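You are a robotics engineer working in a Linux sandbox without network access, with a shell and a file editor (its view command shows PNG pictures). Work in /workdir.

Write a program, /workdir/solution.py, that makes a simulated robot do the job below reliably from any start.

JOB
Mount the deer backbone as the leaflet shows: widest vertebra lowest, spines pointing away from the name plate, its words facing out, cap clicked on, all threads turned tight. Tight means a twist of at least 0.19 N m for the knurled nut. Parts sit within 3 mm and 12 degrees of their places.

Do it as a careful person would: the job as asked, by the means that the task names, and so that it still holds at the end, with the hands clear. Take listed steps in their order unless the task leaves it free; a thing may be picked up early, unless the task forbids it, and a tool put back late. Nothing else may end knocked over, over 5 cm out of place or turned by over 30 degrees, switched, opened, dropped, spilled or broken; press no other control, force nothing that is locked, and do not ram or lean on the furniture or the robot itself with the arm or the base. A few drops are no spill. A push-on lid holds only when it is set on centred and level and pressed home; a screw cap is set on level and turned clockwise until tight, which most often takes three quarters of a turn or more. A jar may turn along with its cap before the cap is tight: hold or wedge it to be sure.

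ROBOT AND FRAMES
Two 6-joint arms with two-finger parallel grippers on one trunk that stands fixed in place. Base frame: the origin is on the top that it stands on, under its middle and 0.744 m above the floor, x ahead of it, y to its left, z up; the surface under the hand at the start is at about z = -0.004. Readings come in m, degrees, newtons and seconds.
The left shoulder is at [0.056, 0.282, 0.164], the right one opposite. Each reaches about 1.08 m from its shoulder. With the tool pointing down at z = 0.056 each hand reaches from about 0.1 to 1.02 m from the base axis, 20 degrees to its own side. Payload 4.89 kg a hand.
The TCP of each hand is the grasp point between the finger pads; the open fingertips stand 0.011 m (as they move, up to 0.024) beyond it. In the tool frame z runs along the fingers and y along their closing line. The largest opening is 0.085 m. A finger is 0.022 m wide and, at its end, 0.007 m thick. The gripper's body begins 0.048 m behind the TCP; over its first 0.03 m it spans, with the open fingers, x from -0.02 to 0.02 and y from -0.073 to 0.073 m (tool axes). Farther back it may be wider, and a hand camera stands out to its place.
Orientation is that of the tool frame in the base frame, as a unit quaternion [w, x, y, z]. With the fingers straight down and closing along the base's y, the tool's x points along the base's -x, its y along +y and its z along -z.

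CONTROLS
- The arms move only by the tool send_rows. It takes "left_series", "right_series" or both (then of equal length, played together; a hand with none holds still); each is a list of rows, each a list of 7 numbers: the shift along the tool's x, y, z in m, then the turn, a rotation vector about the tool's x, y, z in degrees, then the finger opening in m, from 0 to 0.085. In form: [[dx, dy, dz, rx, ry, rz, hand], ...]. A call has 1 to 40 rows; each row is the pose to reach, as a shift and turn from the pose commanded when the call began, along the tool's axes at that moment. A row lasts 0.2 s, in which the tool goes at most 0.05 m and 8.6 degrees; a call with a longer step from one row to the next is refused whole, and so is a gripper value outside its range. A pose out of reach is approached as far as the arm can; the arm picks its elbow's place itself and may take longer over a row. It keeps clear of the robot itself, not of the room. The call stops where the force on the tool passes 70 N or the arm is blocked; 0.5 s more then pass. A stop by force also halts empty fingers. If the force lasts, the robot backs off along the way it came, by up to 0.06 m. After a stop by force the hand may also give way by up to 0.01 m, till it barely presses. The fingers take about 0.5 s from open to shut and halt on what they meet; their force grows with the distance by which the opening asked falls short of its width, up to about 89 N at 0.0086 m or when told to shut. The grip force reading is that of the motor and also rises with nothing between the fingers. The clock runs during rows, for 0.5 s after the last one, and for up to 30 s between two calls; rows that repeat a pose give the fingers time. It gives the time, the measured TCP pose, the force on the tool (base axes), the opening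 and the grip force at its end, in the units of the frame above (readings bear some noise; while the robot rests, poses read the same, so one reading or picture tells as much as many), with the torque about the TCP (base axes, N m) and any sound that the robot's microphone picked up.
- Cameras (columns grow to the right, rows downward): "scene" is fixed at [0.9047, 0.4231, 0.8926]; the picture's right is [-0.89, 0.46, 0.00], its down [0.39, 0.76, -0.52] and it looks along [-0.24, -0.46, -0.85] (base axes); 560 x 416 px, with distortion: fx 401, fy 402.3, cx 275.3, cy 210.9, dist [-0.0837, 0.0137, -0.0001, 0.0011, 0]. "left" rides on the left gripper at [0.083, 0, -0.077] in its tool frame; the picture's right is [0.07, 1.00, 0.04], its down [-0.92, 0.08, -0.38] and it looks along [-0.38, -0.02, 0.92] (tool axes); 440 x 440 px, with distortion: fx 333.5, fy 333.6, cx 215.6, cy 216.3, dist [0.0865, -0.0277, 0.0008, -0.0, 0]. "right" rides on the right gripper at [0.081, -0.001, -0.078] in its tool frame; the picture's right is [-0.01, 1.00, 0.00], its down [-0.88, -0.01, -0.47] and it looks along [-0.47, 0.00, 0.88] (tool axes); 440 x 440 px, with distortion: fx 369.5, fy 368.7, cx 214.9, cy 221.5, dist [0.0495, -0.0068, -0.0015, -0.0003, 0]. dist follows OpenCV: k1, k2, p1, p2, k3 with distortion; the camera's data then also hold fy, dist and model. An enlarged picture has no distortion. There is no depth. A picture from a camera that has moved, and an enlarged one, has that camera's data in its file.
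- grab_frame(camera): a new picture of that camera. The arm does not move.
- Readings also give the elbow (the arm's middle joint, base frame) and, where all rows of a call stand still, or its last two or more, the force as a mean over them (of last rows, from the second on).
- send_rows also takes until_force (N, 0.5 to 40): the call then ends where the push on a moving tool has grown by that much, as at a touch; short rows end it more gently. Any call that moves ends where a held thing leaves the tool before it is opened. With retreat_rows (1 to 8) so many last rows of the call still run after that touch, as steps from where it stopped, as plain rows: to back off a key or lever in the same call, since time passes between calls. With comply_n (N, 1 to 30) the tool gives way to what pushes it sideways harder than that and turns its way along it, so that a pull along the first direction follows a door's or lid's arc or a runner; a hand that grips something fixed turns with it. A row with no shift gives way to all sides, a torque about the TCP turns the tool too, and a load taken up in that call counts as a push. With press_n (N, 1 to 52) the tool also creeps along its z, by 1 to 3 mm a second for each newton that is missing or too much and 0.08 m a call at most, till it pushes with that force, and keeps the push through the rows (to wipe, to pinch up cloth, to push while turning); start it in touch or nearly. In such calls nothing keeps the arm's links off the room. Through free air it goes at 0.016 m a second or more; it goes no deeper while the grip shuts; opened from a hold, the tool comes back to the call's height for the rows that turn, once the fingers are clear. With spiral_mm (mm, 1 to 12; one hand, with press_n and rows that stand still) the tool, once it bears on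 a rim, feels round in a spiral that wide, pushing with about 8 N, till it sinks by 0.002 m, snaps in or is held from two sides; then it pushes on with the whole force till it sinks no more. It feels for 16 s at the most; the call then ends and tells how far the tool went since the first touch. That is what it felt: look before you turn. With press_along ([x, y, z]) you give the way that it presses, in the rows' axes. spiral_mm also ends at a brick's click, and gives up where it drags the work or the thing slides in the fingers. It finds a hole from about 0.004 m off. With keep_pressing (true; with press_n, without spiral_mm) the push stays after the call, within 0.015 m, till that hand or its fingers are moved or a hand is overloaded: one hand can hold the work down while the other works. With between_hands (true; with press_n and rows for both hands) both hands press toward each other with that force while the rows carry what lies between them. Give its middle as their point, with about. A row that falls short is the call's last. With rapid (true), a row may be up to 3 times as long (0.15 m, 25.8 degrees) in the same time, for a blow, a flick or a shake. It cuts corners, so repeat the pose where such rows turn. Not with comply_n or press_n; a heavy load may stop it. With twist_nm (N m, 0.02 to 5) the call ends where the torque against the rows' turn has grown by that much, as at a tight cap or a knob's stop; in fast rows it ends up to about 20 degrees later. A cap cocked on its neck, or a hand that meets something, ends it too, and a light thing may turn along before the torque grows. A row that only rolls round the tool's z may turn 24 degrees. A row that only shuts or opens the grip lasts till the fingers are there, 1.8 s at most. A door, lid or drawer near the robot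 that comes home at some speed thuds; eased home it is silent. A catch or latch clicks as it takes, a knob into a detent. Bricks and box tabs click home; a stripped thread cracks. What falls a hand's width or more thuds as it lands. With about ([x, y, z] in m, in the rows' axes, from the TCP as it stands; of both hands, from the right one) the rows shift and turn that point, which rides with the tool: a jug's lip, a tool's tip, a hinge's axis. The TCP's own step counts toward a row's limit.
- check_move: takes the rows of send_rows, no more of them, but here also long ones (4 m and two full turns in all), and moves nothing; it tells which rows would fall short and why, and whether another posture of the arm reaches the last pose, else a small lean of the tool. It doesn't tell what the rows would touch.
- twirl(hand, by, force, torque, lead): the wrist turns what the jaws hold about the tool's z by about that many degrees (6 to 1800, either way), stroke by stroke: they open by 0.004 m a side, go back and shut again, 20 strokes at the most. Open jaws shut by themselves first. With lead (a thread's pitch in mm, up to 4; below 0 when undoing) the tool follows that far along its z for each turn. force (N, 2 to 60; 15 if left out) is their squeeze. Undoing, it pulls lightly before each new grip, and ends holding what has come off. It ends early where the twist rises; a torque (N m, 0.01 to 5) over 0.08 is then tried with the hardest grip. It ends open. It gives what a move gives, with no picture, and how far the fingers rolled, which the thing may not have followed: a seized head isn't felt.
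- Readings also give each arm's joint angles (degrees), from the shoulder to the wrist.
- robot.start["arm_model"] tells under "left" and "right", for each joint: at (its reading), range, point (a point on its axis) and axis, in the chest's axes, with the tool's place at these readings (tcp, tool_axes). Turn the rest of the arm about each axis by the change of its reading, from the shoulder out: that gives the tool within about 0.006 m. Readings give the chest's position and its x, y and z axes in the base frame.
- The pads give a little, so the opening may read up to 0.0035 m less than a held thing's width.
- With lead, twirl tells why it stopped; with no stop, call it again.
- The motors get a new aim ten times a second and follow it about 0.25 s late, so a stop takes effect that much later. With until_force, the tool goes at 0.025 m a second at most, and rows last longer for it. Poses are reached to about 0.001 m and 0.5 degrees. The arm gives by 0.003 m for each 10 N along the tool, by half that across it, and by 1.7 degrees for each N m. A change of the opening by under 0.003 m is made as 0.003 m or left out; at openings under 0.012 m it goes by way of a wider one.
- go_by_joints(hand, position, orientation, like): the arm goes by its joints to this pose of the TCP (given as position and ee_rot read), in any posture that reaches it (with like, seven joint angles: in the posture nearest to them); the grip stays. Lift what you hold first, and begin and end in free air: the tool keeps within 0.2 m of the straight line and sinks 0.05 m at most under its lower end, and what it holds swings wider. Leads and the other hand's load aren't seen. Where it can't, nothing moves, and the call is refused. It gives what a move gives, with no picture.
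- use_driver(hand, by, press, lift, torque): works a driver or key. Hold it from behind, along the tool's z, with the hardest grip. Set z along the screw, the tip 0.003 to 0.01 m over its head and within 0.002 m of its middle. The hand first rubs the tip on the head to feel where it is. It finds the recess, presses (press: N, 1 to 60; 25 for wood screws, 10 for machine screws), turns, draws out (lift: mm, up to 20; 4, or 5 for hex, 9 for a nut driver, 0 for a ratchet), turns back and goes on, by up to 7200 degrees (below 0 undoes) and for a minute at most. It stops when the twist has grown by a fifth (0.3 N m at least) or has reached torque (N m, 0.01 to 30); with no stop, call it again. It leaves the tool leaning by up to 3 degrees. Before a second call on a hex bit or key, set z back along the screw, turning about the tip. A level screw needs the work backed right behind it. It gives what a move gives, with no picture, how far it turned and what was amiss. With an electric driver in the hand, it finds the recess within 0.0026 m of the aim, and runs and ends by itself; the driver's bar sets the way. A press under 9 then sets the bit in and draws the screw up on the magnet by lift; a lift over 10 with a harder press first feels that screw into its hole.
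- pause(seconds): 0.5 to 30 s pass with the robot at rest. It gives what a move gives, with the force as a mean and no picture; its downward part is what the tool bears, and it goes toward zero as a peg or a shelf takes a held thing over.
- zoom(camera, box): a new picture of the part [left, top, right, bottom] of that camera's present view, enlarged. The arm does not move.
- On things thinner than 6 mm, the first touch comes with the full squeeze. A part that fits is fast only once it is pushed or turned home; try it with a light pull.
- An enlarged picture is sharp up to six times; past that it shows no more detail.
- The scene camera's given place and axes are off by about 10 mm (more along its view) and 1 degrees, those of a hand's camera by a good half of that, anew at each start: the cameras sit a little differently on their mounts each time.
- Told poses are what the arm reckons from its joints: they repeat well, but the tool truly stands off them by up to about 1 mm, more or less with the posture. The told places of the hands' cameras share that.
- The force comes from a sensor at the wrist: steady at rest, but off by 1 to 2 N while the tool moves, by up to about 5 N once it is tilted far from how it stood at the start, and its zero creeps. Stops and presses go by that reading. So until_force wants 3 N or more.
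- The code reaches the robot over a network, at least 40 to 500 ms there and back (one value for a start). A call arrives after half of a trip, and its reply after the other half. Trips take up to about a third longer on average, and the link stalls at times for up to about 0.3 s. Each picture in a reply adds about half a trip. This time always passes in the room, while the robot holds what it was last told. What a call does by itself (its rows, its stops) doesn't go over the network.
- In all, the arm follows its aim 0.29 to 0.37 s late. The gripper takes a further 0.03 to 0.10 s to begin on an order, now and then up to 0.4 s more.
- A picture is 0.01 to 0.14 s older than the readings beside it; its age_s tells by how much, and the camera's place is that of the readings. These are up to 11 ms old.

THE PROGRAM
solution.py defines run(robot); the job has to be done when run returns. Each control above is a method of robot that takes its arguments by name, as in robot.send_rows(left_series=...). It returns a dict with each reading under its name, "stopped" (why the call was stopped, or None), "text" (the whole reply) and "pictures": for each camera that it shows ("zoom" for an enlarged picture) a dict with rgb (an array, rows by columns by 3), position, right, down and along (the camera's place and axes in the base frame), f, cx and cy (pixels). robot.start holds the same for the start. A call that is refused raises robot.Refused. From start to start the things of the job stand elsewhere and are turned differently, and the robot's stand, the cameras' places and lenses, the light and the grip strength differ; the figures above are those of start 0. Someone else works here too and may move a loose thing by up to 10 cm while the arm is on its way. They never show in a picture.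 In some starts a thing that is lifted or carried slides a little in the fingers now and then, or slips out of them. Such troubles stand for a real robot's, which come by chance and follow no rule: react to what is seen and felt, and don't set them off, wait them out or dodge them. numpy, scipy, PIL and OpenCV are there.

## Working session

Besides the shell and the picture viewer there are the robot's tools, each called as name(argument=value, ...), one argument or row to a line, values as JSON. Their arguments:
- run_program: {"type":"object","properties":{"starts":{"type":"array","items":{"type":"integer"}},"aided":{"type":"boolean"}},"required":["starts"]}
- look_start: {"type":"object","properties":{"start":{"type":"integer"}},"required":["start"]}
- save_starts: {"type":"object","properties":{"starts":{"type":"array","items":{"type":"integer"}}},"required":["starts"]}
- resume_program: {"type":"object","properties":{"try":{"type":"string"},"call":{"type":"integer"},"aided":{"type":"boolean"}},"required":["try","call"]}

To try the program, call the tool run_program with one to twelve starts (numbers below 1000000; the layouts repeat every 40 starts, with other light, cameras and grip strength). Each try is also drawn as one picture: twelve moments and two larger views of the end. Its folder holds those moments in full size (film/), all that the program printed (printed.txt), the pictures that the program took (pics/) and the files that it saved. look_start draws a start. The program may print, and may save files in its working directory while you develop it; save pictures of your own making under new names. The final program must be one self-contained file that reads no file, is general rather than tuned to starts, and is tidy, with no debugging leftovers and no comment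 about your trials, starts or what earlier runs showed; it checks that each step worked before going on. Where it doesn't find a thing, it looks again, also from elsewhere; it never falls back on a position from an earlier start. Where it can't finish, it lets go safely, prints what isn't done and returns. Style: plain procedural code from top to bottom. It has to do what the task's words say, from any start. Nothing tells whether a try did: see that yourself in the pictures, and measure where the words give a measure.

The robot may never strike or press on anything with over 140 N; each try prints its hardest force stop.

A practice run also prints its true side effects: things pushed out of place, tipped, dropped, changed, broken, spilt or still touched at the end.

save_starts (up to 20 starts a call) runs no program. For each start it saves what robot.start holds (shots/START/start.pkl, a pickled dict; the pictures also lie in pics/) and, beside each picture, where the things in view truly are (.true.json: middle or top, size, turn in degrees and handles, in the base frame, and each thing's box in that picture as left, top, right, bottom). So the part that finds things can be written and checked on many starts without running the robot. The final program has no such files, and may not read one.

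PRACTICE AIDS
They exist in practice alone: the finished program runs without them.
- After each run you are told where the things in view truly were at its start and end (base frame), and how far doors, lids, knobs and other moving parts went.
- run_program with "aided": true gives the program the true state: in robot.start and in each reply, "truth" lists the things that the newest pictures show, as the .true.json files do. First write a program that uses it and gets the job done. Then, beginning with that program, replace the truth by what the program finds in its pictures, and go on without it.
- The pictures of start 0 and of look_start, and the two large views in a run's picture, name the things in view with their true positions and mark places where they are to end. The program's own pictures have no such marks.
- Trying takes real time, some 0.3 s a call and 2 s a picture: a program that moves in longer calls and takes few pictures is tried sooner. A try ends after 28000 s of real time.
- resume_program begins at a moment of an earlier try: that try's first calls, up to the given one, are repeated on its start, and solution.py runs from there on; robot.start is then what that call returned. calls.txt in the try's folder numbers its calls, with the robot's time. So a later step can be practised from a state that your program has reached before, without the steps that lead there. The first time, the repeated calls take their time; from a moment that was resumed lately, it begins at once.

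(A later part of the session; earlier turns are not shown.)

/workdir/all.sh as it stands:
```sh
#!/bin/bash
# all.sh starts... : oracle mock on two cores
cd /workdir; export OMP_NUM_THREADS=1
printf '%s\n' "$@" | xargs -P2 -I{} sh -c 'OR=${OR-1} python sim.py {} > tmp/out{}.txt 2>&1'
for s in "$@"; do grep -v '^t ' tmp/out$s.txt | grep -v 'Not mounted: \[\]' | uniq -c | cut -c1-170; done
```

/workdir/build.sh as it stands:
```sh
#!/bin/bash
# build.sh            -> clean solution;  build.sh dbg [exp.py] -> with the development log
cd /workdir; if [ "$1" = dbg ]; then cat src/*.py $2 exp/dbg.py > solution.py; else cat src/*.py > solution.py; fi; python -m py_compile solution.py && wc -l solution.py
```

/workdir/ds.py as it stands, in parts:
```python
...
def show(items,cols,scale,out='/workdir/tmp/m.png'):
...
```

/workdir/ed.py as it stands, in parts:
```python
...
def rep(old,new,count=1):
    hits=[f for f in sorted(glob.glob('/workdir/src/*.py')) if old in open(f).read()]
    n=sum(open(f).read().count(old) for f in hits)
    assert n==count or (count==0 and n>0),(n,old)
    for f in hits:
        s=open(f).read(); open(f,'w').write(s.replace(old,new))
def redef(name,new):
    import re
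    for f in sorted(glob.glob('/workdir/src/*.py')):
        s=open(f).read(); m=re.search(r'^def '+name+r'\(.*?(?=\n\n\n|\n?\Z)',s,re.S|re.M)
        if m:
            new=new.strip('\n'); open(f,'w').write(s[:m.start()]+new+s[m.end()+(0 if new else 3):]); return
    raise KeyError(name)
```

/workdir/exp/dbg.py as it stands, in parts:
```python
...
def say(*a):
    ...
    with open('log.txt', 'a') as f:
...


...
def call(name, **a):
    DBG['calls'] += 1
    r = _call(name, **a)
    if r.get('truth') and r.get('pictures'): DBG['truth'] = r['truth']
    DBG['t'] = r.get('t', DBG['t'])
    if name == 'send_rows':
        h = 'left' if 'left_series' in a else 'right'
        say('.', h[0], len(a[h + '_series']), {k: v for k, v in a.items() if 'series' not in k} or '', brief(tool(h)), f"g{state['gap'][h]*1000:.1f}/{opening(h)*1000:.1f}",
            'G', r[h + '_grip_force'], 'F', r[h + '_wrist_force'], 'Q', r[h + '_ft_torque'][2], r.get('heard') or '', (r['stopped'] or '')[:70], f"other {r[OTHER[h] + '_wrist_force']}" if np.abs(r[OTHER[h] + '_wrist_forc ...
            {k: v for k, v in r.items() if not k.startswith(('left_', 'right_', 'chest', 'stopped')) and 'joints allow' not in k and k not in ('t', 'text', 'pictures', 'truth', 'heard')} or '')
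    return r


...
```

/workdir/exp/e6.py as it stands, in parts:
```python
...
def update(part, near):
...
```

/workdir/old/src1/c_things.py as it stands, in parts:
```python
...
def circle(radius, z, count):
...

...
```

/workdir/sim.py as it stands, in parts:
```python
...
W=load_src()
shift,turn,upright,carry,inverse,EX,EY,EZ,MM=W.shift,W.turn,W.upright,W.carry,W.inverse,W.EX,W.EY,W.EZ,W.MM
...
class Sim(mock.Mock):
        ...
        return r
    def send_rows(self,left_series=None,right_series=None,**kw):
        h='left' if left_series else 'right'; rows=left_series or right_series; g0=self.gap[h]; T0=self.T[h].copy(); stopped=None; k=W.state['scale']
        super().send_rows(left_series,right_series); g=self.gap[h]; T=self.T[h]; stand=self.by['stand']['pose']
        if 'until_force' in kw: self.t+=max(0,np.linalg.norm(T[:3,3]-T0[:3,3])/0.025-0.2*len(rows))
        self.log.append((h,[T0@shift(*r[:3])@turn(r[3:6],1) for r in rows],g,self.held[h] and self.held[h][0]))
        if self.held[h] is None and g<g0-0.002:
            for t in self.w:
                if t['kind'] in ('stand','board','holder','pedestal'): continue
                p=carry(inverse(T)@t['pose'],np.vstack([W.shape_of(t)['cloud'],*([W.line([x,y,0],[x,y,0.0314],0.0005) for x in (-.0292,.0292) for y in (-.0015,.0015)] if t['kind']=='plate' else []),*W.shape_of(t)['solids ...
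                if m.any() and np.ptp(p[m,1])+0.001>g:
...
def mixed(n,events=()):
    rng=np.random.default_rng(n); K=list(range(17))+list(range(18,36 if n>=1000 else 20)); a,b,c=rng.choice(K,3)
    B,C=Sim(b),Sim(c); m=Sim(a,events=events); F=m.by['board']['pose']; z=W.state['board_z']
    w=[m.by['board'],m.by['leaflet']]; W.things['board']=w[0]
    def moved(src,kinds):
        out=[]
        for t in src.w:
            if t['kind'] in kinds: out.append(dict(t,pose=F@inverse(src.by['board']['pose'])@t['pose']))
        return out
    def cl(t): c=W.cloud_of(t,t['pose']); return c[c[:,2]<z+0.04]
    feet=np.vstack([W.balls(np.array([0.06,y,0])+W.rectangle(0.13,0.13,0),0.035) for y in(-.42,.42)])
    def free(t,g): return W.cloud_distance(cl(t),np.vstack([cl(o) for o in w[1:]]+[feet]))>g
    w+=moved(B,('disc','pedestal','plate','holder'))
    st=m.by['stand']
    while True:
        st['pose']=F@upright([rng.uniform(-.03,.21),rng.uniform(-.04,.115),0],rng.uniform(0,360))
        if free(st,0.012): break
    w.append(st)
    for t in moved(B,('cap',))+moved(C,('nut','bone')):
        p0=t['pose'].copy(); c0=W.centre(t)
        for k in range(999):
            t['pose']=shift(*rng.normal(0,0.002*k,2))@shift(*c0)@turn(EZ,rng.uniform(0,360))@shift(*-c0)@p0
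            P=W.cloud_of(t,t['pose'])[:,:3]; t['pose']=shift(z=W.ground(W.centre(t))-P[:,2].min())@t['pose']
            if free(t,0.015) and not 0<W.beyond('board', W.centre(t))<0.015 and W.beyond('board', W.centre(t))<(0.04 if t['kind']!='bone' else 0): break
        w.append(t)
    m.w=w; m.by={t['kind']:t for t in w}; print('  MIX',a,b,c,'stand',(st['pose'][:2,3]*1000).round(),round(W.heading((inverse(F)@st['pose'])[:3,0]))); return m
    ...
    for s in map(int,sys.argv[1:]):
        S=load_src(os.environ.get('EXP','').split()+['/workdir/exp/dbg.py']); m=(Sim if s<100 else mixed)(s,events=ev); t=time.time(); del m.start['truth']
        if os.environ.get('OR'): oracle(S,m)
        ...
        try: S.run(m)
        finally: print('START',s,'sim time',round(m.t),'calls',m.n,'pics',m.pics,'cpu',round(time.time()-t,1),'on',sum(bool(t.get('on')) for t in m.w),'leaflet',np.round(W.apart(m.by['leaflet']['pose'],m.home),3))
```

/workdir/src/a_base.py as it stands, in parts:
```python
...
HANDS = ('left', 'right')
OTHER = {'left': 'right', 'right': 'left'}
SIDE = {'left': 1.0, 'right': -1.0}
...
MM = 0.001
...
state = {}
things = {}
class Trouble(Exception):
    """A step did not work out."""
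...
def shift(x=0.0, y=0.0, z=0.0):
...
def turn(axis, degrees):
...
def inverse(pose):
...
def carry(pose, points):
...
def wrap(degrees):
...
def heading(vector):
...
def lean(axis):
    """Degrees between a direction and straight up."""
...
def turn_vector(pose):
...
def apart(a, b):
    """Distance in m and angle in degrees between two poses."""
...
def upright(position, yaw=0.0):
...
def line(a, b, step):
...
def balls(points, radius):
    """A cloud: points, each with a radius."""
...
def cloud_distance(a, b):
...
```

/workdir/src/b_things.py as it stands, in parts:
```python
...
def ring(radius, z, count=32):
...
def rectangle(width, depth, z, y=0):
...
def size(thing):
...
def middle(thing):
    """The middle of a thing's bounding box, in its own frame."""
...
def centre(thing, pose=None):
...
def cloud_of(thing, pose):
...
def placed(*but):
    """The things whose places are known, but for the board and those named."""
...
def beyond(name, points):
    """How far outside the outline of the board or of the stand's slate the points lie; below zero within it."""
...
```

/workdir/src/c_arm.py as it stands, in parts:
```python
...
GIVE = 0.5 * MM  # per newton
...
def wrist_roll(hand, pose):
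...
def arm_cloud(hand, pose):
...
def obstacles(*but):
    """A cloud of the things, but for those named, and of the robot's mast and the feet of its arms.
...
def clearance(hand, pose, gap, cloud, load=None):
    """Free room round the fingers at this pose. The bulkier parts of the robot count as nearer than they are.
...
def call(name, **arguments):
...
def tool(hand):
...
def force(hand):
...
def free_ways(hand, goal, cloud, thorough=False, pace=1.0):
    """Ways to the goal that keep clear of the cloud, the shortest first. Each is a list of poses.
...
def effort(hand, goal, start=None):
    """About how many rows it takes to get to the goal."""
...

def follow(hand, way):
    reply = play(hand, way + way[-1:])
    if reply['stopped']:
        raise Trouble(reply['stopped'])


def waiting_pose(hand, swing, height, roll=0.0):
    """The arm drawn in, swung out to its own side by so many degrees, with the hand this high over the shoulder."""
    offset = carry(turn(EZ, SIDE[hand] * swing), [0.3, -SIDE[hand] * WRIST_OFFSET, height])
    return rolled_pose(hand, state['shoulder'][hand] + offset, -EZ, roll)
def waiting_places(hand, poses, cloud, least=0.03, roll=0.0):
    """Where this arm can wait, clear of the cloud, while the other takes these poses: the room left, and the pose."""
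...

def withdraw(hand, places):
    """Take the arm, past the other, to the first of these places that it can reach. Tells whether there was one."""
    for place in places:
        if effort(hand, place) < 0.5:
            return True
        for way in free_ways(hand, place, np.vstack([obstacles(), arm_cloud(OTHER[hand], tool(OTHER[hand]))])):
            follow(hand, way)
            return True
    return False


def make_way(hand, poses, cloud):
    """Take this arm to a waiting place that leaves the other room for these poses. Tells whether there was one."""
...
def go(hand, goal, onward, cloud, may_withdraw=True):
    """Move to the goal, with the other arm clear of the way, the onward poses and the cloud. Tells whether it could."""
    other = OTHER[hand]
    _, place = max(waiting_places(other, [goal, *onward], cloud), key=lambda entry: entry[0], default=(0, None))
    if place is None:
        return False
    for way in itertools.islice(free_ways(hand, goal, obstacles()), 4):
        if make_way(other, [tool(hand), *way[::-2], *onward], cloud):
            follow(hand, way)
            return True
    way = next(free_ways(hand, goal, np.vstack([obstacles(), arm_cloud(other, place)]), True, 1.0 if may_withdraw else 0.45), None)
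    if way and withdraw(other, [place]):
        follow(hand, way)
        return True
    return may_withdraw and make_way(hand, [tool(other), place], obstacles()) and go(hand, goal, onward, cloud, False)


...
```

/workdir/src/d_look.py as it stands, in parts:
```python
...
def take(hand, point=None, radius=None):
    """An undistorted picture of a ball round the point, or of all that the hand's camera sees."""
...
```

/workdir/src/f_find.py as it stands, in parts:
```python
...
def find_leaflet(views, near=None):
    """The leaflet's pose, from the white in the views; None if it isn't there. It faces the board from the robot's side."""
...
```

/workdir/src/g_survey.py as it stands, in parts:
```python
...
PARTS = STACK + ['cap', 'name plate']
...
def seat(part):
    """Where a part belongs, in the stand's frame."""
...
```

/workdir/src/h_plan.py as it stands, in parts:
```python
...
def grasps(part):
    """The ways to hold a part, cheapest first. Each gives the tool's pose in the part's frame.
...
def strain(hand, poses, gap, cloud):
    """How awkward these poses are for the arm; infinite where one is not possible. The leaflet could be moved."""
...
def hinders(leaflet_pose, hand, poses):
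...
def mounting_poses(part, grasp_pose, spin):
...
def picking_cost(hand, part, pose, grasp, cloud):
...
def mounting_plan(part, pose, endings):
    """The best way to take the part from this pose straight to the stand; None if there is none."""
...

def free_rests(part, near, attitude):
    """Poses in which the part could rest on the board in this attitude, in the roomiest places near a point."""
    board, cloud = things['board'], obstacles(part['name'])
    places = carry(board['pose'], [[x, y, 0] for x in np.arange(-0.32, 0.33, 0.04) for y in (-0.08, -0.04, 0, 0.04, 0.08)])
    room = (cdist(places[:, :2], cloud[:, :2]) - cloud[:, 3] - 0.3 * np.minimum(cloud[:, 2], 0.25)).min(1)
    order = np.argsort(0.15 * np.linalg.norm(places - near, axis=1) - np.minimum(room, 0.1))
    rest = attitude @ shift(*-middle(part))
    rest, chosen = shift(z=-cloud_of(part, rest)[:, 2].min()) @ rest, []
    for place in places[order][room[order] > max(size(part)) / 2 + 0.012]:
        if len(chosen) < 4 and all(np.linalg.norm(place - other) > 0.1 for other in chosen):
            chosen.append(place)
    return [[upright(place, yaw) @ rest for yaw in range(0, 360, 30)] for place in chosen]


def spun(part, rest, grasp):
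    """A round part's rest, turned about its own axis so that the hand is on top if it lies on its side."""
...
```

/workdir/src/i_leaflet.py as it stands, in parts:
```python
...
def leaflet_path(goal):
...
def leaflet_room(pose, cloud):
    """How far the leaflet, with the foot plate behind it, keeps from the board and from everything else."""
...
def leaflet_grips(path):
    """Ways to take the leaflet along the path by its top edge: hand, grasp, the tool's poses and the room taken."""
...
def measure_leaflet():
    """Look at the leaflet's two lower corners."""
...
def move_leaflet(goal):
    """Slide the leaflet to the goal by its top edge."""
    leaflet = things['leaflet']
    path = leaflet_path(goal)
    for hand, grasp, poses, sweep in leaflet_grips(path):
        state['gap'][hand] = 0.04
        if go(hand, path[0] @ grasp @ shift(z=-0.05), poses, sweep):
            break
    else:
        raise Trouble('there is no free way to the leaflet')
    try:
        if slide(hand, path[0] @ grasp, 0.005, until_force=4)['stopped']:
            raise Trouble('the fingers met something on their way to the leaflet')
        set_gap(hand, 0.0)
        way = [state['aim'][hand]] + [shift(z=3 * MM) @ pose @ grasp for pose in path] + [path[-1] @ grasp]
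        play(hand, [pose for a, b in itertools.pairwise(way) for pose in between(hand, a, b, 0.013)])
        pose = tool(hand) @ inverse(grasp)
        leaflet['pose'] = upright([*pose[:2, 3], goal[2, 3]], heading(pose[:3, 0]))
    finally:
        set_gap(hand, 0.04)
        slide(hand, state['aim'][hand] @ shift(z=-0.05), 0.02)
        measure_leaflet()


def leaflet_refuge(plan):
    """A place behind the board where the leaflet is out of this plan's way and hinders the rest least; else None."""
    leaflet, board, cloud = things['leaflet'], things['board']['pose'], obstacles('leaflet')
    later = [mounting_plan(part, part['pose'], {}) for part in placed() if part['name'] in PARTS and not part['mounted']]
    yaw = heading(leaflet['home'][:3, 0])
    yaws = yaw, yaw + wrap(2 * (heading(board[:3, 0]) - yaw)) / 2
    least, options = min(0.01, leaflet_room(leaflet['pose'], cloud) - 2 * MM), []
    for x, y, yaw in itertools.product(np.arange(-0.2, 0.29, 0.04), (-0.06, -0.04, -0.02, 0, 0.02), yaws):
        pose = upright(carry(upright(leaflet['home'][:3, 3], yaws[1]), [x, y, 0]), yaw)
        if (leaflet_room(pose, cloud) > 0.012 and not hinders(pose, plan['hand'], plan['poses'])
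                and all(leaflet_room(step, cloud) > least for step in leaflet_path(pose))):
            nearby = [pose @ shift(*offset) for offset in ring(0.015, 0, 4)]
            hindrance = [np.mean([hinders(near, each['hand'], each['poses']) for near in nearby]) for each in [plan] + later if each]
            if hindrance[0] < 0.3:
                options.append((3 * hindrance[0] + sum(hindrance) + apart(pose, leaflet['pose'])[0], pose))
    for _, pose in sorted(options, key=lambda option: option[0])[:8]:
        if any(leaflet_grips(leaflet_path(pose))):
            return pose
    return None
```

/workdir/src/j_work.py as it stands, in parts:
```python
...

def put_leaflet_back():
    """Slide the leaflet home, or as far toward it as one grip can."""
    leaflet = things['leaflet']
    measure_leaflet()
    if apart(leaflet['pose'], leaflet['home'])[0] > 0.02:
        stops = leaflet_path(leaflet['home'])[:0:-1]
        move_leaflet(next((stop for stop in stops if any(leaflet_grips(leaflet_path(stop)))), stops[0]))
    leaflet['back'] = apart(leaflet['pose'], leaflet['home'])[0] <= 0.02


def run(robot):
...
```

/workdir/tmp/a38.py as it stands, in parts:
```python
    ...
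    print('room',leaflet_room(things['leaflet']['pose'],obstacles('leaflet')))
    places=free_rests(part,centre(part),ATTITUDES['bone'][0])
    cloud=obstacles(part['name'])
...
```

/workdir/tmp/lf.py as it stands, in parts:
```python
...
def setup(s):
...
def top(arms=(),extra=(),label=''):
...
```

```bash
cd /workdir && cat ed.py && grep -n "home" src/*.py && cat > tmp/e1.py <<'E'
from ed import *
redef('play','''def rows_through(hand, poses):
    """The rows for as many of these poses as one call can take."""
    back, rows = inverse(state['aim'][hand]), []
    for pose in poses[:40]:
        rotation = turn_vector(back @ pose)
        if rows and np.linalg.norm(rotation) > 165:
            break
        rows.append([*map(float, (back @ pose)[:3, 3]), *map(float, rotation), float(state['gap'][hand])])
    return rows


def play(hand, poses, **options):
    """Send the tool through these poses, one row each. Ends at the first stop."""
    while True:
        rows = rows_through(hand, poses)
        reply = call('send_rows', **{hand + '_series': rows}, **options)
        goal, poses = poses[len(rows) - 1], poses[len(rows):]
        miss, (distance, angle) = inverse(goal) @ tool(hand), apart(goal, tool(hand))
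        state['aim'][hand] = tool(hand)
        if reply['stopped']:
            return reply
        if distance > 0.008 + GIVE * np.linalg.norm(force(hand)) or angle > 5:
            raise Trouble('the arm fell short of its goal')
        state['aim'][hand] = goal @ shift(*miss[:3, 3] / 2) @ turn(turn_vector(miss), 0.5)
        if not poses:
            return reply
''')
redef('follow','''def follow(hand, way):
    """Go this way, unless the robot says that the arm would not get through. Tells whether it went."""
    if 'fall short' in call('check_move', **{hand + '_series': rows_through(hand, way)})['text']:
        return False
    reply = play(hand, way + way[-1:])
    if reply['stopped']:
        raise Trouble(reply['stopped'])
    return True
''')
redef('withdraw','''def withdraw(hand, places):
    """Take the arm, past the other, to the first of these places that it can reach. Tells whether there was one."""
    cloud = np.vstack([obstacles(), arm_cloud(OTHER[hand], tool(OTHER[hand]))])
    return any(effort(hand, place) < 0.5 or any(follow(hand, way) for way in itertools.islice(free_ways(hand, place, cloud), 6))
               for place in places)
''')
rep('''        if make_way(other, [tool(hand), *way[::-2], *onward], cloud):
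            follow(hand, way)
            return True
''','''        if make_way(other, [tool(hand), *way[::-2], *onward], cloud) and follow(hand, way):
            return True
''')
rep('''    if way and withdraw(other, [place]):
        follow(hand, way)
        return True
''','''    if way and withdraw(other, [place]) and follow(hand, way):
        return True
''')
redef('leaflet_refuge','''def can_slide(goal):
    """Whether the leaflet has room on its way to the goal and a hand can take it there."""
    path, cloud = leaflet_path(goal), obstacles('leaflet')
    rooms = [leaflet_room(pose, cloud) for pose in path]
    return min(rooms) > min(0.01, rooms[0], rooms[-1]) - 2 * MM and any(leaflet_grips(path))


def leaflet_refuge(plan):
    """A place behind the board where the leaflet is out of this plan's way and hinders the rest least; else None."""
    leaflet, board, cloud = things['leaflet'], things['board']['pose'], obstacles('leaflet')
    later = [mounting_plan(part, part['pose'], {}) for part in placed() if part['name'] in PARTS and not part['mounted']]
    yaw, options = heading(leaflet['home'][:3, 0]), []
    yaws = yaw, yaw + wrap(2 * (heading(board[:3, 0]) - yaw)) / 2
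    for x, y, yaw in itertools.product(np.arange(-0.2, 0.29, 0.04), np.arange(-0.07, 0.025, 0.01), yaws):
        pose = upright(carry(upright(leaflet['home'][:3, 3], yaws[1]), [x, y, 0]), yaw)
        room = leaflet_room(pose, cloud)
        if room > 6 * MM and not hinders(pose, plan['hand'], plan['poses']):
            nearby = [pose @ shift(*offset) for offset in ring(0.015, 0, 4)]
            hindrance = [np.mean([hinders(near, each['hand'], each['poses']) for near in nearby]) for each in [plan] + later if each]
            if hindrance[0] < 0.6:
                options.append((3 * hindrance[0] + sum(hindrance) + 2 * (room < 0.012) + apart(pose, leaflet['pose'])[0], pose))
    return next((pose for _, pose in sorted(options, key=lambda option: option[0]) if can_slide(pose)), None)
''')
rep('''    path = leaflet_path(goal)
    for hand, grasp, poses, sweep''','''    path = leaflet_path(goal)
    leaflet['trail'].append(leaflet['pose'])
    for hand, grasp, poses, sweep''')
redef('put_leaflet_back','''def put_leaflet_back():
    """Slide the leaflet home or, if no grip serves all the way, to one of its earlier places or a part of the way."""
    leaflet = things['leaflet']
    measure_leaflet()
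    away = apart(leaflet['pose'], leaflet['home'])[0]
    if away > 0.02:
        stops = [pose for pose in leaflet['trail'] if apart(pose, leaflet['home'])[0] < away - 0.015]
        move_leaflet(next(filter(can_slide, stops + leaflet_path(leaflet['home'])[-2:0:-1]), leaflet['home']))
    leaflet['back'] = apart(leaflet['pose'], leaflet['home'])[0] <= 0.02
''')
redef('free_rests','''def free_rests(part, near, attitude):
    """Poses in which the part could rest on the board in this attitude, in the roomiest places near a point."""
    board, cloud = things['board'], obstacles(part['name'])
    places = carry(board['pose'], [[x, y, 0] for x in np.arange(-0.32, 0.33, 0.04) for y in (-0.08, -0.04, 0, 0.04, 0.08)])
    room = (cdist(places[:, :2], cloud[:, :2]) - cloud[:, 3] - 0.3 * np.minimum(cloud[:, 2], 0.25)).min(1)
    order = np.argsort(0.15 * np.linalg.norm(places - near, axis=1) - np.minimum(room, 0.1))
    rest = attitude @ shift(*-middle(part))
    rest, chosen = shift(z=-cloud_of(part, rest)[:, 2].min()) @ rest, []
    for place in places[order][room[order] > 0.025]:
        if len(chosen) < 6 and all(np.linalg.norm(place - centre(part, rests[0])) > 0.1 for rests in chosen):
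            rests = [upright(place, yaw) @ rest for yaw in range(0, 360, 30)]
            if rests := [pose for pose in rests if cloud_distance(cloud_of(part, pose), cloud) > 0.012]:
                chosen.append(rests)
    return chosen
''')
E
PYTHONPATH=. python tmp/e1.py; sed -n 1,40p src/g_survey.py; grep -n -A22 "^def survey" src/g_survey.py;  grep -n -A22 "^def wake_up" src/*.py
```

```text
import glob
def rep(old,new,count=1):
    hits=[f for f in sorted(glob.glob('/workdir/src/*.py')) if old in open(f).read()]
    n=sum(open(f).read().count(old) for f in hits)
    assert n==count or (count==0 and n>0),(n,old)
    for f in hits:
        s=open(f).read(); open(f,'w').write(s.replace(old,new))
def redef(name,new):
    import re
    for f in sorted(glob.glob('/workdir/src/*.py')):
        s=open(f).read(); m=re.search(r'^def '+name+r'\(.*?(?=\n\n\n|\n?\Z)',s,re.S|re.M)
        if m:
            new=new.strip('\n'); open(f,'w').write(s[:m.start()]+new+s[m.end()+(0 if new else 3):]); return
    raise KeyError(name)
src/g_survey.py:243:    things['leaflet']['pose'] = things['leaflet']['home'] = things['leaflet']['pose'] if pose is None else pose
src/i_leaflet.py:76:    yaw = heading(leaflet['home'][:3, 0])
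src/i_leaflet.py:80:        pose = upright(carry(upright(leaflet['home'][:3, 3], yaws[1]), [x, y, 0]), yaw)
src/j_work.py:436:    """Press the cap home with the palm, the open fingers on either side of the top vertebra.
src/j_work.py:463:    """Slide the leaflet home, or as far toward it as one grip can."""
src/j_work.py:466:    if apart(leaflet['pose'], leaflet['home'])[0] > 0.02:
src/j_work.py:467:        stops = leaflet_path(leaflet['home'])[:0:-1]
src/j_work.py:469:    leaflet['back'] = apart(leaflet['pose'], leaflet['home'])[0] <= 0.02
# ---------------------------------------------------------------- getting to know the place

STACK = [name for number in range(1, 7) for name in (f'vertebra {number}', f'cork disc {number}')][:-1] + ['nut']
PARTS = STACK + ['cap', 'name plate']


def wake_up(robot):
    start = robot.start
    state.clear()
    state.update(robot=robot, read={key: value for key, value in start.items() if key.startswith(HANDS)},
                 board_z=0.005, scale=1.0, load=dict.fromkeys(HANDS), lens={}, mount={}, correction={}, stand_z={},
                 heard='', misses=[])
    state['shoulder'] = {hand: np.add(start['chest position'], start['arm_model'][hand]['point'][0]) for hand in HANDS}
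    state['aim'] = {hand: tool(hand) for hand in HANDS}
    state['gap'] = dict.fromkeys(HANDS, WIDE_OPEN)
    for hand in HANDS:
        state['lens'][hand] = start['pictures'].get(hand) or call('grab_frame', camera=hand)['pictures'][hand]
        state['mount'][hand] = inverse(tool(hand)) @ told_camera(state['lens'][hand])
        state['correction'][hand] = np.eye(4)
    things.clear()
    for name in PARTS + ['stand', 'holder', 'board', 'leaflet']:
        add_thing(name)


def add_thing(name):
    word = name.split()[0]
    things[name] = {'name': name, 'kind': {'vertebra': 'bone', 'cork': 'disc', 'name': 'plate'}.get(word, word),
                    'rank': len(things) // 2, 'pose': None, 'mounted': False, 'seen_by': [], 'failed': [], 'movable': ['leaflet']}
    return things[name]


def lose(thing, last=None):
    """Forget where a thing is, but for its last pose, which tells where to look first."""
    if last is not None or thing['pose'] is not None:
        thing['last'] = thing['pose'] if last is None else last
    for other in things.values():
        if other is thing or other['mounted'] and thing['kind'] == 'stand':
            other['pose'] = None


227:def survey():
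228-    """Find everything. The discs next to the stand are to be used first, while the stack is still low."""
229-    views = overview()
230-    for hand in HANDS * 2:
231-        try:
232-            views += search('stand')
233-            calibrate(hand)
234-            break
235-        except Trouble as trouble:
236-            print('Trying again:', trouble)
237-    else:
238-        raise Trouble('the stand could not be measured')
239-    refit_board([view for view in views if view['hand'] == hand])
240-    views = [view for view in views + search(*PARTS) if view['hand'] == hand]
241-    refit_board(views)
242-    pose = find_leaflet(views, things['leaflet']['pose'])
243-    things['leaflet']['pose'] = things['leaflet']['home'] = things['leaflet']['pose'] if pose is None else pose
244-    discs = [thing for thing in placed() if thing['kind'] == 'disc']
245-    for disc, pose in zip(discs, sorted((disc['pose'] for disc in discs), key=lambda pose: apart(pose, things['stand']['pose'])[0])):
246-        disc['pose'] = pose
247-    state['surveyed'] = True
248-
249-
src/g_survey.py:7:def wake_up(robot):
src/g_survey.py-8-    start = robot.start
src/g_survey.py-9-    state.clear()
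src/g_survey.py-10-    state.update(robot=robot, read={key: value for key, value in start.items() if key.startswith(HANDS)},
src/g_survey.py-11-                 board_z=0.005, scale=1.0, load=dict.fromkeys(HANDS), lens={}, mount={}, correction={}, stand_z={},
src/g_survey.py-12-                 heard='', misses=[])
src/g_survey.py-13-    state['shoulder'] = {hand: np.add(start['chest position'], start['arm_model'][hand]['point'][0]) for hand in HANDS}
src/g_survey.py-14-    state['aim'] = {hand: tool(hand) for hand in HANDS}
src/g_survey.py-15-    state['gap'] = dict.fromkeys(HANDS, WIDE_OPEN)
src/g_survey.py-16-    for hand in HANDS:
src/g_survey.py-17-        state['lens'][hand] = start['pictures'].get(hand) or call('grab_frame', camera=hand)['pictures'][hand]
src/g_survey.py-18-        state['mount'][hand] = inverse(tool(hand)) @ told_camera(state['lens'][hand])
src/g_survey.py-19-        state['correction'][hand] = np.eye(4)
src/g_survey.py-20-    things.clear()
src/g_survey.py-21-    for name in PARTS + ['stand', 'holder', 'board', 'leaflet']:
src/g_survey.py-22-        add_thing(name)
src/g_survey.py-23-
src/g_survey.py-24-
src/g_survey.py-25-def add_thing(name):
src/g_survey.py-26-    word = name.split()[0]
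src/g_survey.py-27-    things[name] = {'name': name, 'kind': {'vertebra': 'bone', 'cork': 'disc', 'name': 'plate'}.get(word, word),
src/g_survey.py-28-                    'rank': len(things) // 2, 'pose': None, 'mounted': False, 'seen_by': [], 'failed': [], 'movable': ['leaflet']}
src/g_survey.py-29-    return things[name]
```

```bash
cd /workdir && cat > tmp/e1.py <<'E'
from ed import *
rep('''    pose = find_leaflet(views, things['leaflet']['pose'])
    things['leaflet']['pose'] = things['leaflet']['home'] = things['leaflet']['pose'] if pose is None else pose
''','''    pose = find_leaflet(views, things['leaflet']['pose'])
    pose = things['leaflet']['pose'] if pose is None else pose
    things['leaflet'].update(pose=pose, home=pose, trail=[pose])
''')
E
PYTHONPATH=. python tmp/e1.py; cat > tmp/dist.py <<'E'
exec(open('/workdir/dev.py').read())
import sim
ims=[np.full((420,660,3),255,np.uint8) for _ in range(4)]
col=dict(stand=(0,0,0),bone=(200,150,0),disc=(255,0,0),nut=(0,180,0),cap=(0,0,255),plate=(255,0,255))
for s in list(range(17))+list(range(18,39)):
    m=sim.Sim(s); B=m.by['board']['pose']; fam=int(heading(B[:3,0])>112)
    for im,F in ((ims[fam],inverse(B)),(ims[2+fam],turn(EZ,-90)@shift(-0.45,0))):
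        px=lambda p:(int(330+p[0]*500),int(210-p[1]*500))
        cv2.polylines(im,[np.array([px(p) for p in carry(F@B,rectangle(*sim.W.size(m.by['board'])[:2],0))])],True,(200,230,200))
        for t in m.w:
            if t['kind'] in col:
                p=F@t['pose']; cv2.circle(im,px(p[:3,3]),2,col[t['kind']],-1)
                if t['kind'] in('plate','stand'): cv2.line(im,px(p[:3,3]),px(carry(p,[0,-0.03,0])),col[t['kind']])
show([(str(i),im) for i,im in enumerate(ims)],2,1.1)
E
OMP_NUM_THREADS=1 python tmp/dist.py
```

```text
(no output)
```

View /workdir/tmp/m.png

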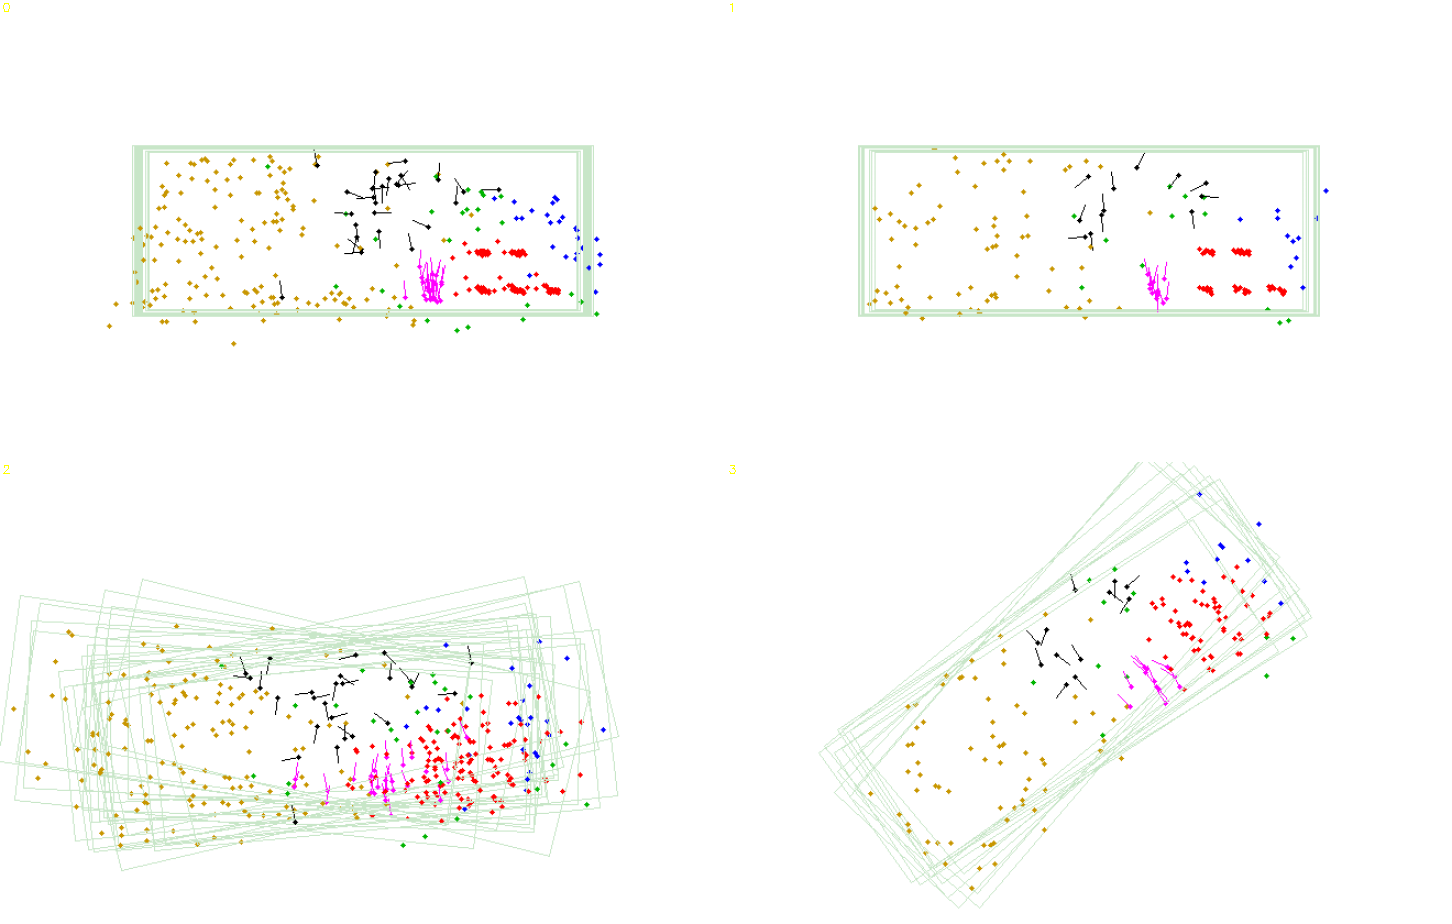

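```bash
cd /workdir && python - <<'E'
s=open('sim.py').read()
s=s.replace("""    rng=np.random.default_rng(n); K=list(range(17))+list(range(18,36 if n>=1000 else 20)); a,b,c=rng.choice(K,3)
    B,C=Sim(b),Sim(c); m=Sim(a,events=events); F=m.by['board']['pose']; z=W.state['board_z']
    w=[m.by['board'],m.by['leaflet']]; W.things['board']=w[0]
""","""    rng=np.random.default_rng(n); K=list(range(17))+list(range(18,36 if n>=1000 else 20))
    if n>=2000: K=[k for k in list(range(17))+list(range(18,39)) if k!=31]
    a,b,c=rng.choice(K,3)
    if n>=3000: a=rng.choice([1,6,8,12,14,16,25,27,32,33,36,38])
    B,C=Sim(b),Sim(c); D=Sim(rng.choice(K)) if n>=2000 else B; m=Sim(a,events=events); F=m.by['board']['pose']; z=W.state['board_z']
    w=[m.by['board'],m.by['leaflet']]; W.things['board']=w[0]
    if n>=2000:
        body=np.vstack([W.balls(W.line([0,0,0],[0,0,0.06],0.03),0.056),W.balls(W.line([-0.005,0,0.1],[-0.165,0,0.8],0.02),0.025)]+[W.balls(W.line([0.06,y,0],[0.06,y,0.164],0.03),0.075) for y in (-.42,.42)]+[W.balls(W.line([0.06,y,0.164],[0.05,y,0.6],0.03),0.062) for y in (-.282,.282)])
        F0=F
        while True:
            F=w[0]['pose']=shift(*rng.normal(0,0.015,2))@F0@turn(EZ,rng.normal(0,3))
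            L=F@upright([rng.normal(0.005,0.05),rng.normal(0.309,0.018),-0.009],rng.uniform(-8,8))@shift(y=-0.0965)
            if W.leaflet_room(L,body)>0.003: break
        w[1]['pose']=L; m.home=L.copy()
""")
s=s.replace("""        if free(st,0.012): break
""","""        if n>=2000: st['pose']=F@upright((inverse(D.by['board']['pose'])@D.by['stand']['pose'])[:3,3]*[1,1,0]+[*rng.normal(0,0.025,2),0],rng.uniform(0,360))
        if free(st,0.012) and W.beyond('board',st['pose'][:3,3])<-0.02: break
""")
s=s.replace("""    def send_rows(self,left_series=None,right_series=None,**kw):
        h='left' if left_series else 'right'; rows=left_series or right_series; g0""","""    def meets(self,h,rows):
        W.state['shoulder']={k:np.array([0.06,0.42*W.SIDE[k],0.164]) for k in self.T}
        other=W.arm_cloud(W.OTHER[h],self.T[W.OTHER[h]]); last=W.cloud_distance(W.arm_cloud(h,self.T[h]),other)
        if last>0.12 and max(np.linalg.norm(r[:3])+np.linalg.norm(r[3:5])/150 for r in rows)<0.07: return None
        for i,r in enumerate(rows):
            d=W.cloud_distance(W.arm_cloud(h,self.T[h]@shift(*r[:3])@turn(r[3:6],1)),other)
            if d<0.022 and d<last-0.0005: return i
            last=d
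    def check_move(self,left_series=None,right_series=None):
        i=self.meets('left' if left_series else 'right',left_series or right_series); self.checked=(left_series or right_series)[0] if i is None else None
        if i is not None: self.refusals=getattr(self,'refusals',0)+1
        return dict(text='every row is in reach' if i is None else 'would fall short',stopped=None)
    def send_rows(self,left_series=None,right_series=None,**kw):
        h='left' if left_series else 'right'; rows=left_series or right_series
        i=None if rows[0]==getattr(self,'checked',None) else self.meets(h,rows)
        if i is not None: print('  SIM arms meet'); rows[i:]=[rows[i-1] if i else [0]*6+[rows[0][6]]]
        h='left' if left_series else 'right'; rows=left_series or right_series; g0""")
s=s.replace("""'pics',m.pics,'cpu',round(time.time()-t,1),'on'""","""'ref',getattr(m,'refusals',0),'cpu',round(time.time()-t,1),'on'""")
open('sim.py','w').write(s)
s=open('exp/dbg.py').read()
s=s.replace("""    if name == 'send_rows':
""","""    if name == 'check_move' and 'fall short' in r['text']: say('CHECK', r['text'][:200])
    if name == 'send_rows':
""")
open('exp/dbg.py','w').write(s)
E
./build.sh && timeout 560 ./all.sh 36 38 2000 3000
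```

```text
2277 solution.py
```

```bash
cd /workdir && ps aux | grep sim.py | head; cat tmp/out36.txt tmp/out38.txt tmp/out2000.txt tmp/out3000.txt; for s in 36 38 2000 3000; do tail -2 tmp/s$s/log.txt | cut -c1-200; done
```

```text
agent     3929  0.0  0.0   4320  2664 ?        S    19:07   0:00 grep sim.py
  SIM leaflet at [0.04 6.27]
  SIM leaflet at [0.2  6.27]
  SIM leaflet at [0.04 6.29]
  SIM leaflet at [0.   0.01]
The backbone is mounted.
t 952.3000000000008 calls 695 views 185 cpu 63
START 36 sim time 952 calls 382 ref 6 cpu 62.9 on 14 leaflet [0.   0.01]
Traceback (most recent call last):
  File "/workdir/sim.py", line 235, in <module>
    S=load_src(os.environ.get('EXP','').split()+['/workdir/exp/dbg.py']); m=(Sim if s<100 else mixed)(s,events=ev); t=time.time(); del m.start['truth']
                                                                            ~~~~~~~~~~~~~~~~~~~~~~~~~^^^^^^^^^^^^^
  File "/workdir/sim.py", line 210, in mixed
    P=W.cloud_of(t,t['pose'])[:,:3]; t['pose']=shift(z=W.ground(W.centre(t))-P[:,2].min())@t['pose']
                                                       ~~~~~~~~^^^^^^^^^^^^^
  File "/workdir/src/b_things.py", line 192, in ground
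    on_slate = things['stand']['pose'] is not None and beyond('stand', points) < min(margin, MM)
               ~~~~~~^^^^^^^^^
KeyError: 'stand'
Traceback (most recent call last):
  File "/workdir/sim.py", line 235, in <module>
    S=load_src(os.environ.get('EXP','').split()+['/workdir/exp/dbg.py']); m=(Sim if s<100 else mixed)(s,events=ev); t=time.time(); del m.start['truth']
                                                                            ~~~~~~~~~~~~~~~~~~~~~~~~~^^^^^^^^^^^^^
  File "/workdir/sim.py", line 210, in mixed
    P=W.cloud_of(t,t['pose'])[:,:3]; t['pose']=shift(z=W.ground(W.centre(t))-P[:,2].min())@t['pose']
                                                       ~~~~~~~~^^^^^^^^^^^^^
  File "/workdir/src/b_things.py", line 192, in ground
    on_slate = things['stand']['pose'] is not None and beyond('stand', points) < min(margin, MM)
               ~~~~~~^^^^^^^^^
KeyError: 'stand'
  952.3 c695   . l 12  <360.0 285.8 663.9 y180.0 l180.0> g85.0/85.0 G 60 F [0, 0, 0] Q 0    
  952.3 c695   = stand_back None cpu 0.5
  973.7 c671   make_plan name plate
  973.7 c671     moving_plan name plate <0.0 0.0 0.0 y0.0 l0.0> <function make_plan.<locals>.mounting_cost at 0x7f72aa63ba60>tail: cannot open 'tmp/s2000/log.txt' for reading: No such file or directory
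tail: cannot open 'tmp/s3000/log.txt' for reading: No such file or directory
```

```bash
cd /workdir && sed -i "s/W.things\['board'\]=w\[0\]$/W.things['board']=w[0]; W.things['stand']=dict(pose=None)/" sim.py && grep -v "^ *[0-9.]* c[0-9]* *\. \|fit \|measure_\|search\|recognise\|thread\|line_up\|look_closely\|find_leaflet" tmp/s38/log.txt | cut -c1-210 | grep "= \|TROUBLE\|move_leaflet" | awk '{ if ($NF+0>3 || /TROUBLE|move_leaflet </) print }' | head -50
```

```text
   61.0 c63    = survey None cpu 3.1
   61.0 c63      = leaflet_refuge <310.2 -161.1 -1.0 y125.5 l0.0> cpu 6.6
   61.0 c63    move_leaflet <310.2 -161.1 -1.0 y125.5 l0.0>
   90.5 c80    = try_mounting None cpu 8.0
  501.9 c391       = moving_plan {cost=9.5791 hand=right grasp={pose=<3.9 -6.7 42.2 y120.0 l160.0> width=0.0259 gap=0.0389 cost=3.1000 final=False} rest=<658.4 -335.9 8.0 y-30.0 l0.0>} cpu 4.0
  501.9 c391     = make_plan {cost=9.5791 hand=right grasp={pose=<3.9 -6.7 42.2 y120.0 l160.0> width=0.0259 gap=0.0389 cost=3.1000 final=False} rest=<658.4 -335.9 8.0 y-30.0 l0.0>} cpu 4.1
  513.1 c397       = moving_plan {cost=9.5791 hand=right grasp={pose=<3.9 -6.7 42.2 y120.0 l160.0> width=0.0259 gap=0.0389 cost=3.1000 final=False} rest=<658.4 -335.9 8.0 y-30.0 l0.0>} cpu 4.0
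  513.1 c397     = make_plan {cost=9.5791 hand=right grasp={pose=<3.9 -6.7 42.2 y120.0 l160.0> width=0.0259 gap=0.0389 cost=3.1000 final=False} rest=<658.4 -335.9 8.0 y-30.0 l0.0>} cpu 4.2
  543.3 c414   = try_mounting None cpu 9.8
  831.4 c570   = tighten_nut None cpu 6.9
  895.6 c614   = try_mounting None cpu 3.3
  895.6 c614       = moving_plan None cpu 82.7
  895.6 c614     = make_plan {cost=4.7000 hand=left grasp={pose=<0.0 -5.3 34.0 y-90.0 l155.0> width=0.0560 gap=0.0690 cost=0.0000 final=True} rest=<559.3 -103.9 8.0 y179.0 l0.0>} cpu 86.1
  897.9 c617       = moving_plan None cpu 80.9
  897.9 c617     = make_plan {cost=4.9090 hand=left grasp={pose=<0.0 -5.3 34.0 y-90.0 l155.0> width=0.0560 gap=0.0690 cost=0.0000 final=True} rest=<559.3 -103.9 8.0 y-121.0 l0.0>} cpu 84.3
  923.4 c633   = try_mounting None cpu 172.0
  923.4 c633       = moving_plan None cpu 80.4
  923.4 c633     = make_plan {cost=5.2388 hand=left grasp={pose=<0.0 -5.3 34.0 y-90.0 l155.0> width=0.0560 gap=0.0690 cost=0.0000 final=True} rest=<559.3 -103.9 8.0 y-121.0 l0.0>} cpu 83.2
  924.9 c636       = moving_plan None cpu 77.7
  924.9 c636     = make_plan {cost=5.2389 hand=left grasp={pose=<0.0 -5.3 34.0 y-90.0 l155.0> width=0.0560 gap=0.0690 cost=0.0000 final=True} rest=<559.3 -103.9 8.0 y-120.9 l0.0>} cpu 80.3
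  948.5 c652   = try_mounting None cpu 165.1
  948.5 c652       = moving_plan None cpu 72.2
  948.5 c652     = make_plan {cost=5.2389 hand=left grasp={pose=<0.0 -5.3 34.0 y-90.0 l155.0> width=0.0560 gap=0.0690 cost=0.0000 final=True} rest=<559.3 -103.9 8.0 y-120.9 l0.0>} cpu 74.7
  950.1 c655       = moving_plan None cpu 72.5
  950.1 c655     = make_plan {cost=5.2389 hand=left grasp={pose=<0.0 -5.3 34.0 y-90.0 l155.0> width=0.0560 gap=0.0690 cost=0.0000 final=True} rest=<559.3 -103.9 8.0 y-120.9 l0.0>} cpu 74.9
  973.7 c671   = try_mounting None cpu 151.2
```

```bash
cd /workdir && cat > tmp/p38.py <<'E'
exec(open('/workdir/tmp/lf.py').read())
import sys
def br(x): return f'<{x[0,3]*1000:.0f} {x[1,3]*1000:.0f} {x[2,3]*1000:.0f} y{heading(x[:3,0]):.0f} l{lean(x[:3,2]):.0f}>'
def stacked():
    for n in PARTS[:-1]: things[n]['mounted']=True; things[n]['pose']=things['stand']['pose']@seat(things[n])
if __name__=='__main__':
  m=setup(38); stacked(); part=things['name plate']; cloud=obstacles('name plate','leaflet'); ims=[]
  for g in grasps(part):
    if not g['final'] or g['gap']-g['width']<0.01 or abs(g['pose'][0,3])>1e-6 or abs((inverse(g['pose'])@shift(z=0.75*size(part)[2]))[0,3])>1e-4 and abs((inverse(g['pose'])@shift(z=0.52*size(part)[2]))[0,3])>1e-4: continue
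    for h in HANDS:
        P=mounting_poses(part,g['pose'],0)
        print(h,br(g['pose']),round(g['cost'],1),'pick',round(picking_cost(h,part,part['pose'],g,cloud),1),'clear',[round(clearance(h,p,g['gap'],cloud)*1000,1) for p in P],'roll',round(wrist_roll(h,P[0])),'wait',any(waiting_places(OTHER[h],P,cloud_of(things['leaflet'],things['leaflet']['pose']),0.045)),'hind',hinders(things['leaflet']['pose'],h,P),'strain',strain(h,P,g['gap'],cloud))
        if len(ims)<2 or (lean(g['pose'][:3,2])<130 and len(ims)<4): ims.append(top([(h,P[0])],label=h+br(g['pose'])))
  show(ims,2,1.2)
E
OMP_NUM_THREADS=1 python tmp/p38.py
```

```text
left <0 -5 34 y-90 l155> 0.0 pick 0.1 clear [np.float64(3.3), np.float64(10.9)] roll -106 wait True hind True strain 4.087865623965036
right <0 -5 34 y-90 l155> 0.0 pick inf clear [np.float64(6.0), np.float64(10.9)] roll -20 wait True hind True strain 3.0075951622585038
left <0 -7 33 y-90 l148> 0.3 pick 0.4 clear [np.float64(-5.4), np.float64(13.6)] roll -110 wait True hind True strain inf
right <0 -7 33 y-90 l148> 0.3 pick inf clear [-1000.0, -1000.0] roll -21 wait True hind False strain inf
left <0 -4 35 y-90 l162> 0.6 pick 0.7 clear [np.float64(-4.0), np.float64(-1.3)] roll -103 wait True hind True strain inf
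right <0 -4 35 y-90 l162> 0.6 pick inf clear [np.float64(-4.0), np.float64(-1.3)] roll -19 wait True hind True strain inf
left <0 -8 39 y-90 l155> 0.8 pick 0.9 clear [np.float64(5.6), np.float64(14.1)] roll -106 wait True hind True strain 3.2212355842591034
right <0 -8 39 y-90 l155> 0.8 pick inf clear [np.float64(9.1), np.float64(14.1)] roll -20 wait True hind True strain 3.007743001643709
left <0 -8 32 y-90 l140> 0.9 pick 1.5 clear [np.float64(-3.7), np.float64(12.7)] roll -115 wait True hind True strain inf
right <0 -8 32 y-90 l140> 0.9 pick inf clear [-1000.0, -1000.0] roll -22 wait True hind False strain inf
left <0 -10 38 y-90 l148> 1.1 pick 1.2 clear [np.float64(-2.2), np.float64(17.9)] roll -110 wait True hind True strain inf
right <0 -10 38 y-90 l148> 1.1 pick inf clear [-1000.0, -1000.0] roll -21 wait True hind False strain inf
left <0 -6 40 y-90 l162> 1.4 pick 1.5 clear [np.float64(-3.5), np.float64(0.2)] roll -103 wait True hind True strain inf
right <0 -6 40 y-90 l162> 1.4 pick inf clear [np.float64(-3.5), np.float64(0.2)] roll -19 wait True hind True strain inf
left <0 -12 37 y-90 l140> 1.7 pick 1.8 clear [np.float64(-0.2), np.float64(16.1)] roll -115 wait True hind True strain inf
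right <0 -12 37 y-90 l140> 1.7 pick inf clear [-1000.0, -1000.0] roll -22 wait True hind False strain inf
left <-0 -10 30 y90 l125> 2.4 pick 3.0 clear [np.float64(-41.4), np.float64(-41.3)] roll 53 wait True hind True strain inf
right <-0 -10 30 y90 l125> 2.4 pick inf clear [-1000.0, -1000.0] roll 158 wait True hind False strain inf
left <-0 -15 26 y90 l125> 2.8 pick inf clear [np.float64(-41.3), np.float64(-41.0)] roll 53 wait True hind True strain inf
right <-0 -15 26 y90 l125> 2.8 pick inf clear [-1000.0, -1000.0] roll 157 wait True hind False strain inf
left <-0 -15 33 y90 l125> 3.2 pick 3.4 clear [np.float64(-41.3), np.float64(-41.0)] roll 53 wait True hind True strain inf
right <-0 -15 33 y90 l125> 3.2 pick inf clear [-1000.0, -1000.0] roll 157 wait True hind False strain inf
left <-0 -22 31 y90 l125> 6.0 pick inf clear [np.float64(-40.9), np.float64(-40.6)] roll 52 wait True hind True strain inf
right <-0 -22 31 y90 l125> 6.0 pick inf clear [-1000.0, -1000.0] roll 156 wait True hind False strain inf
```

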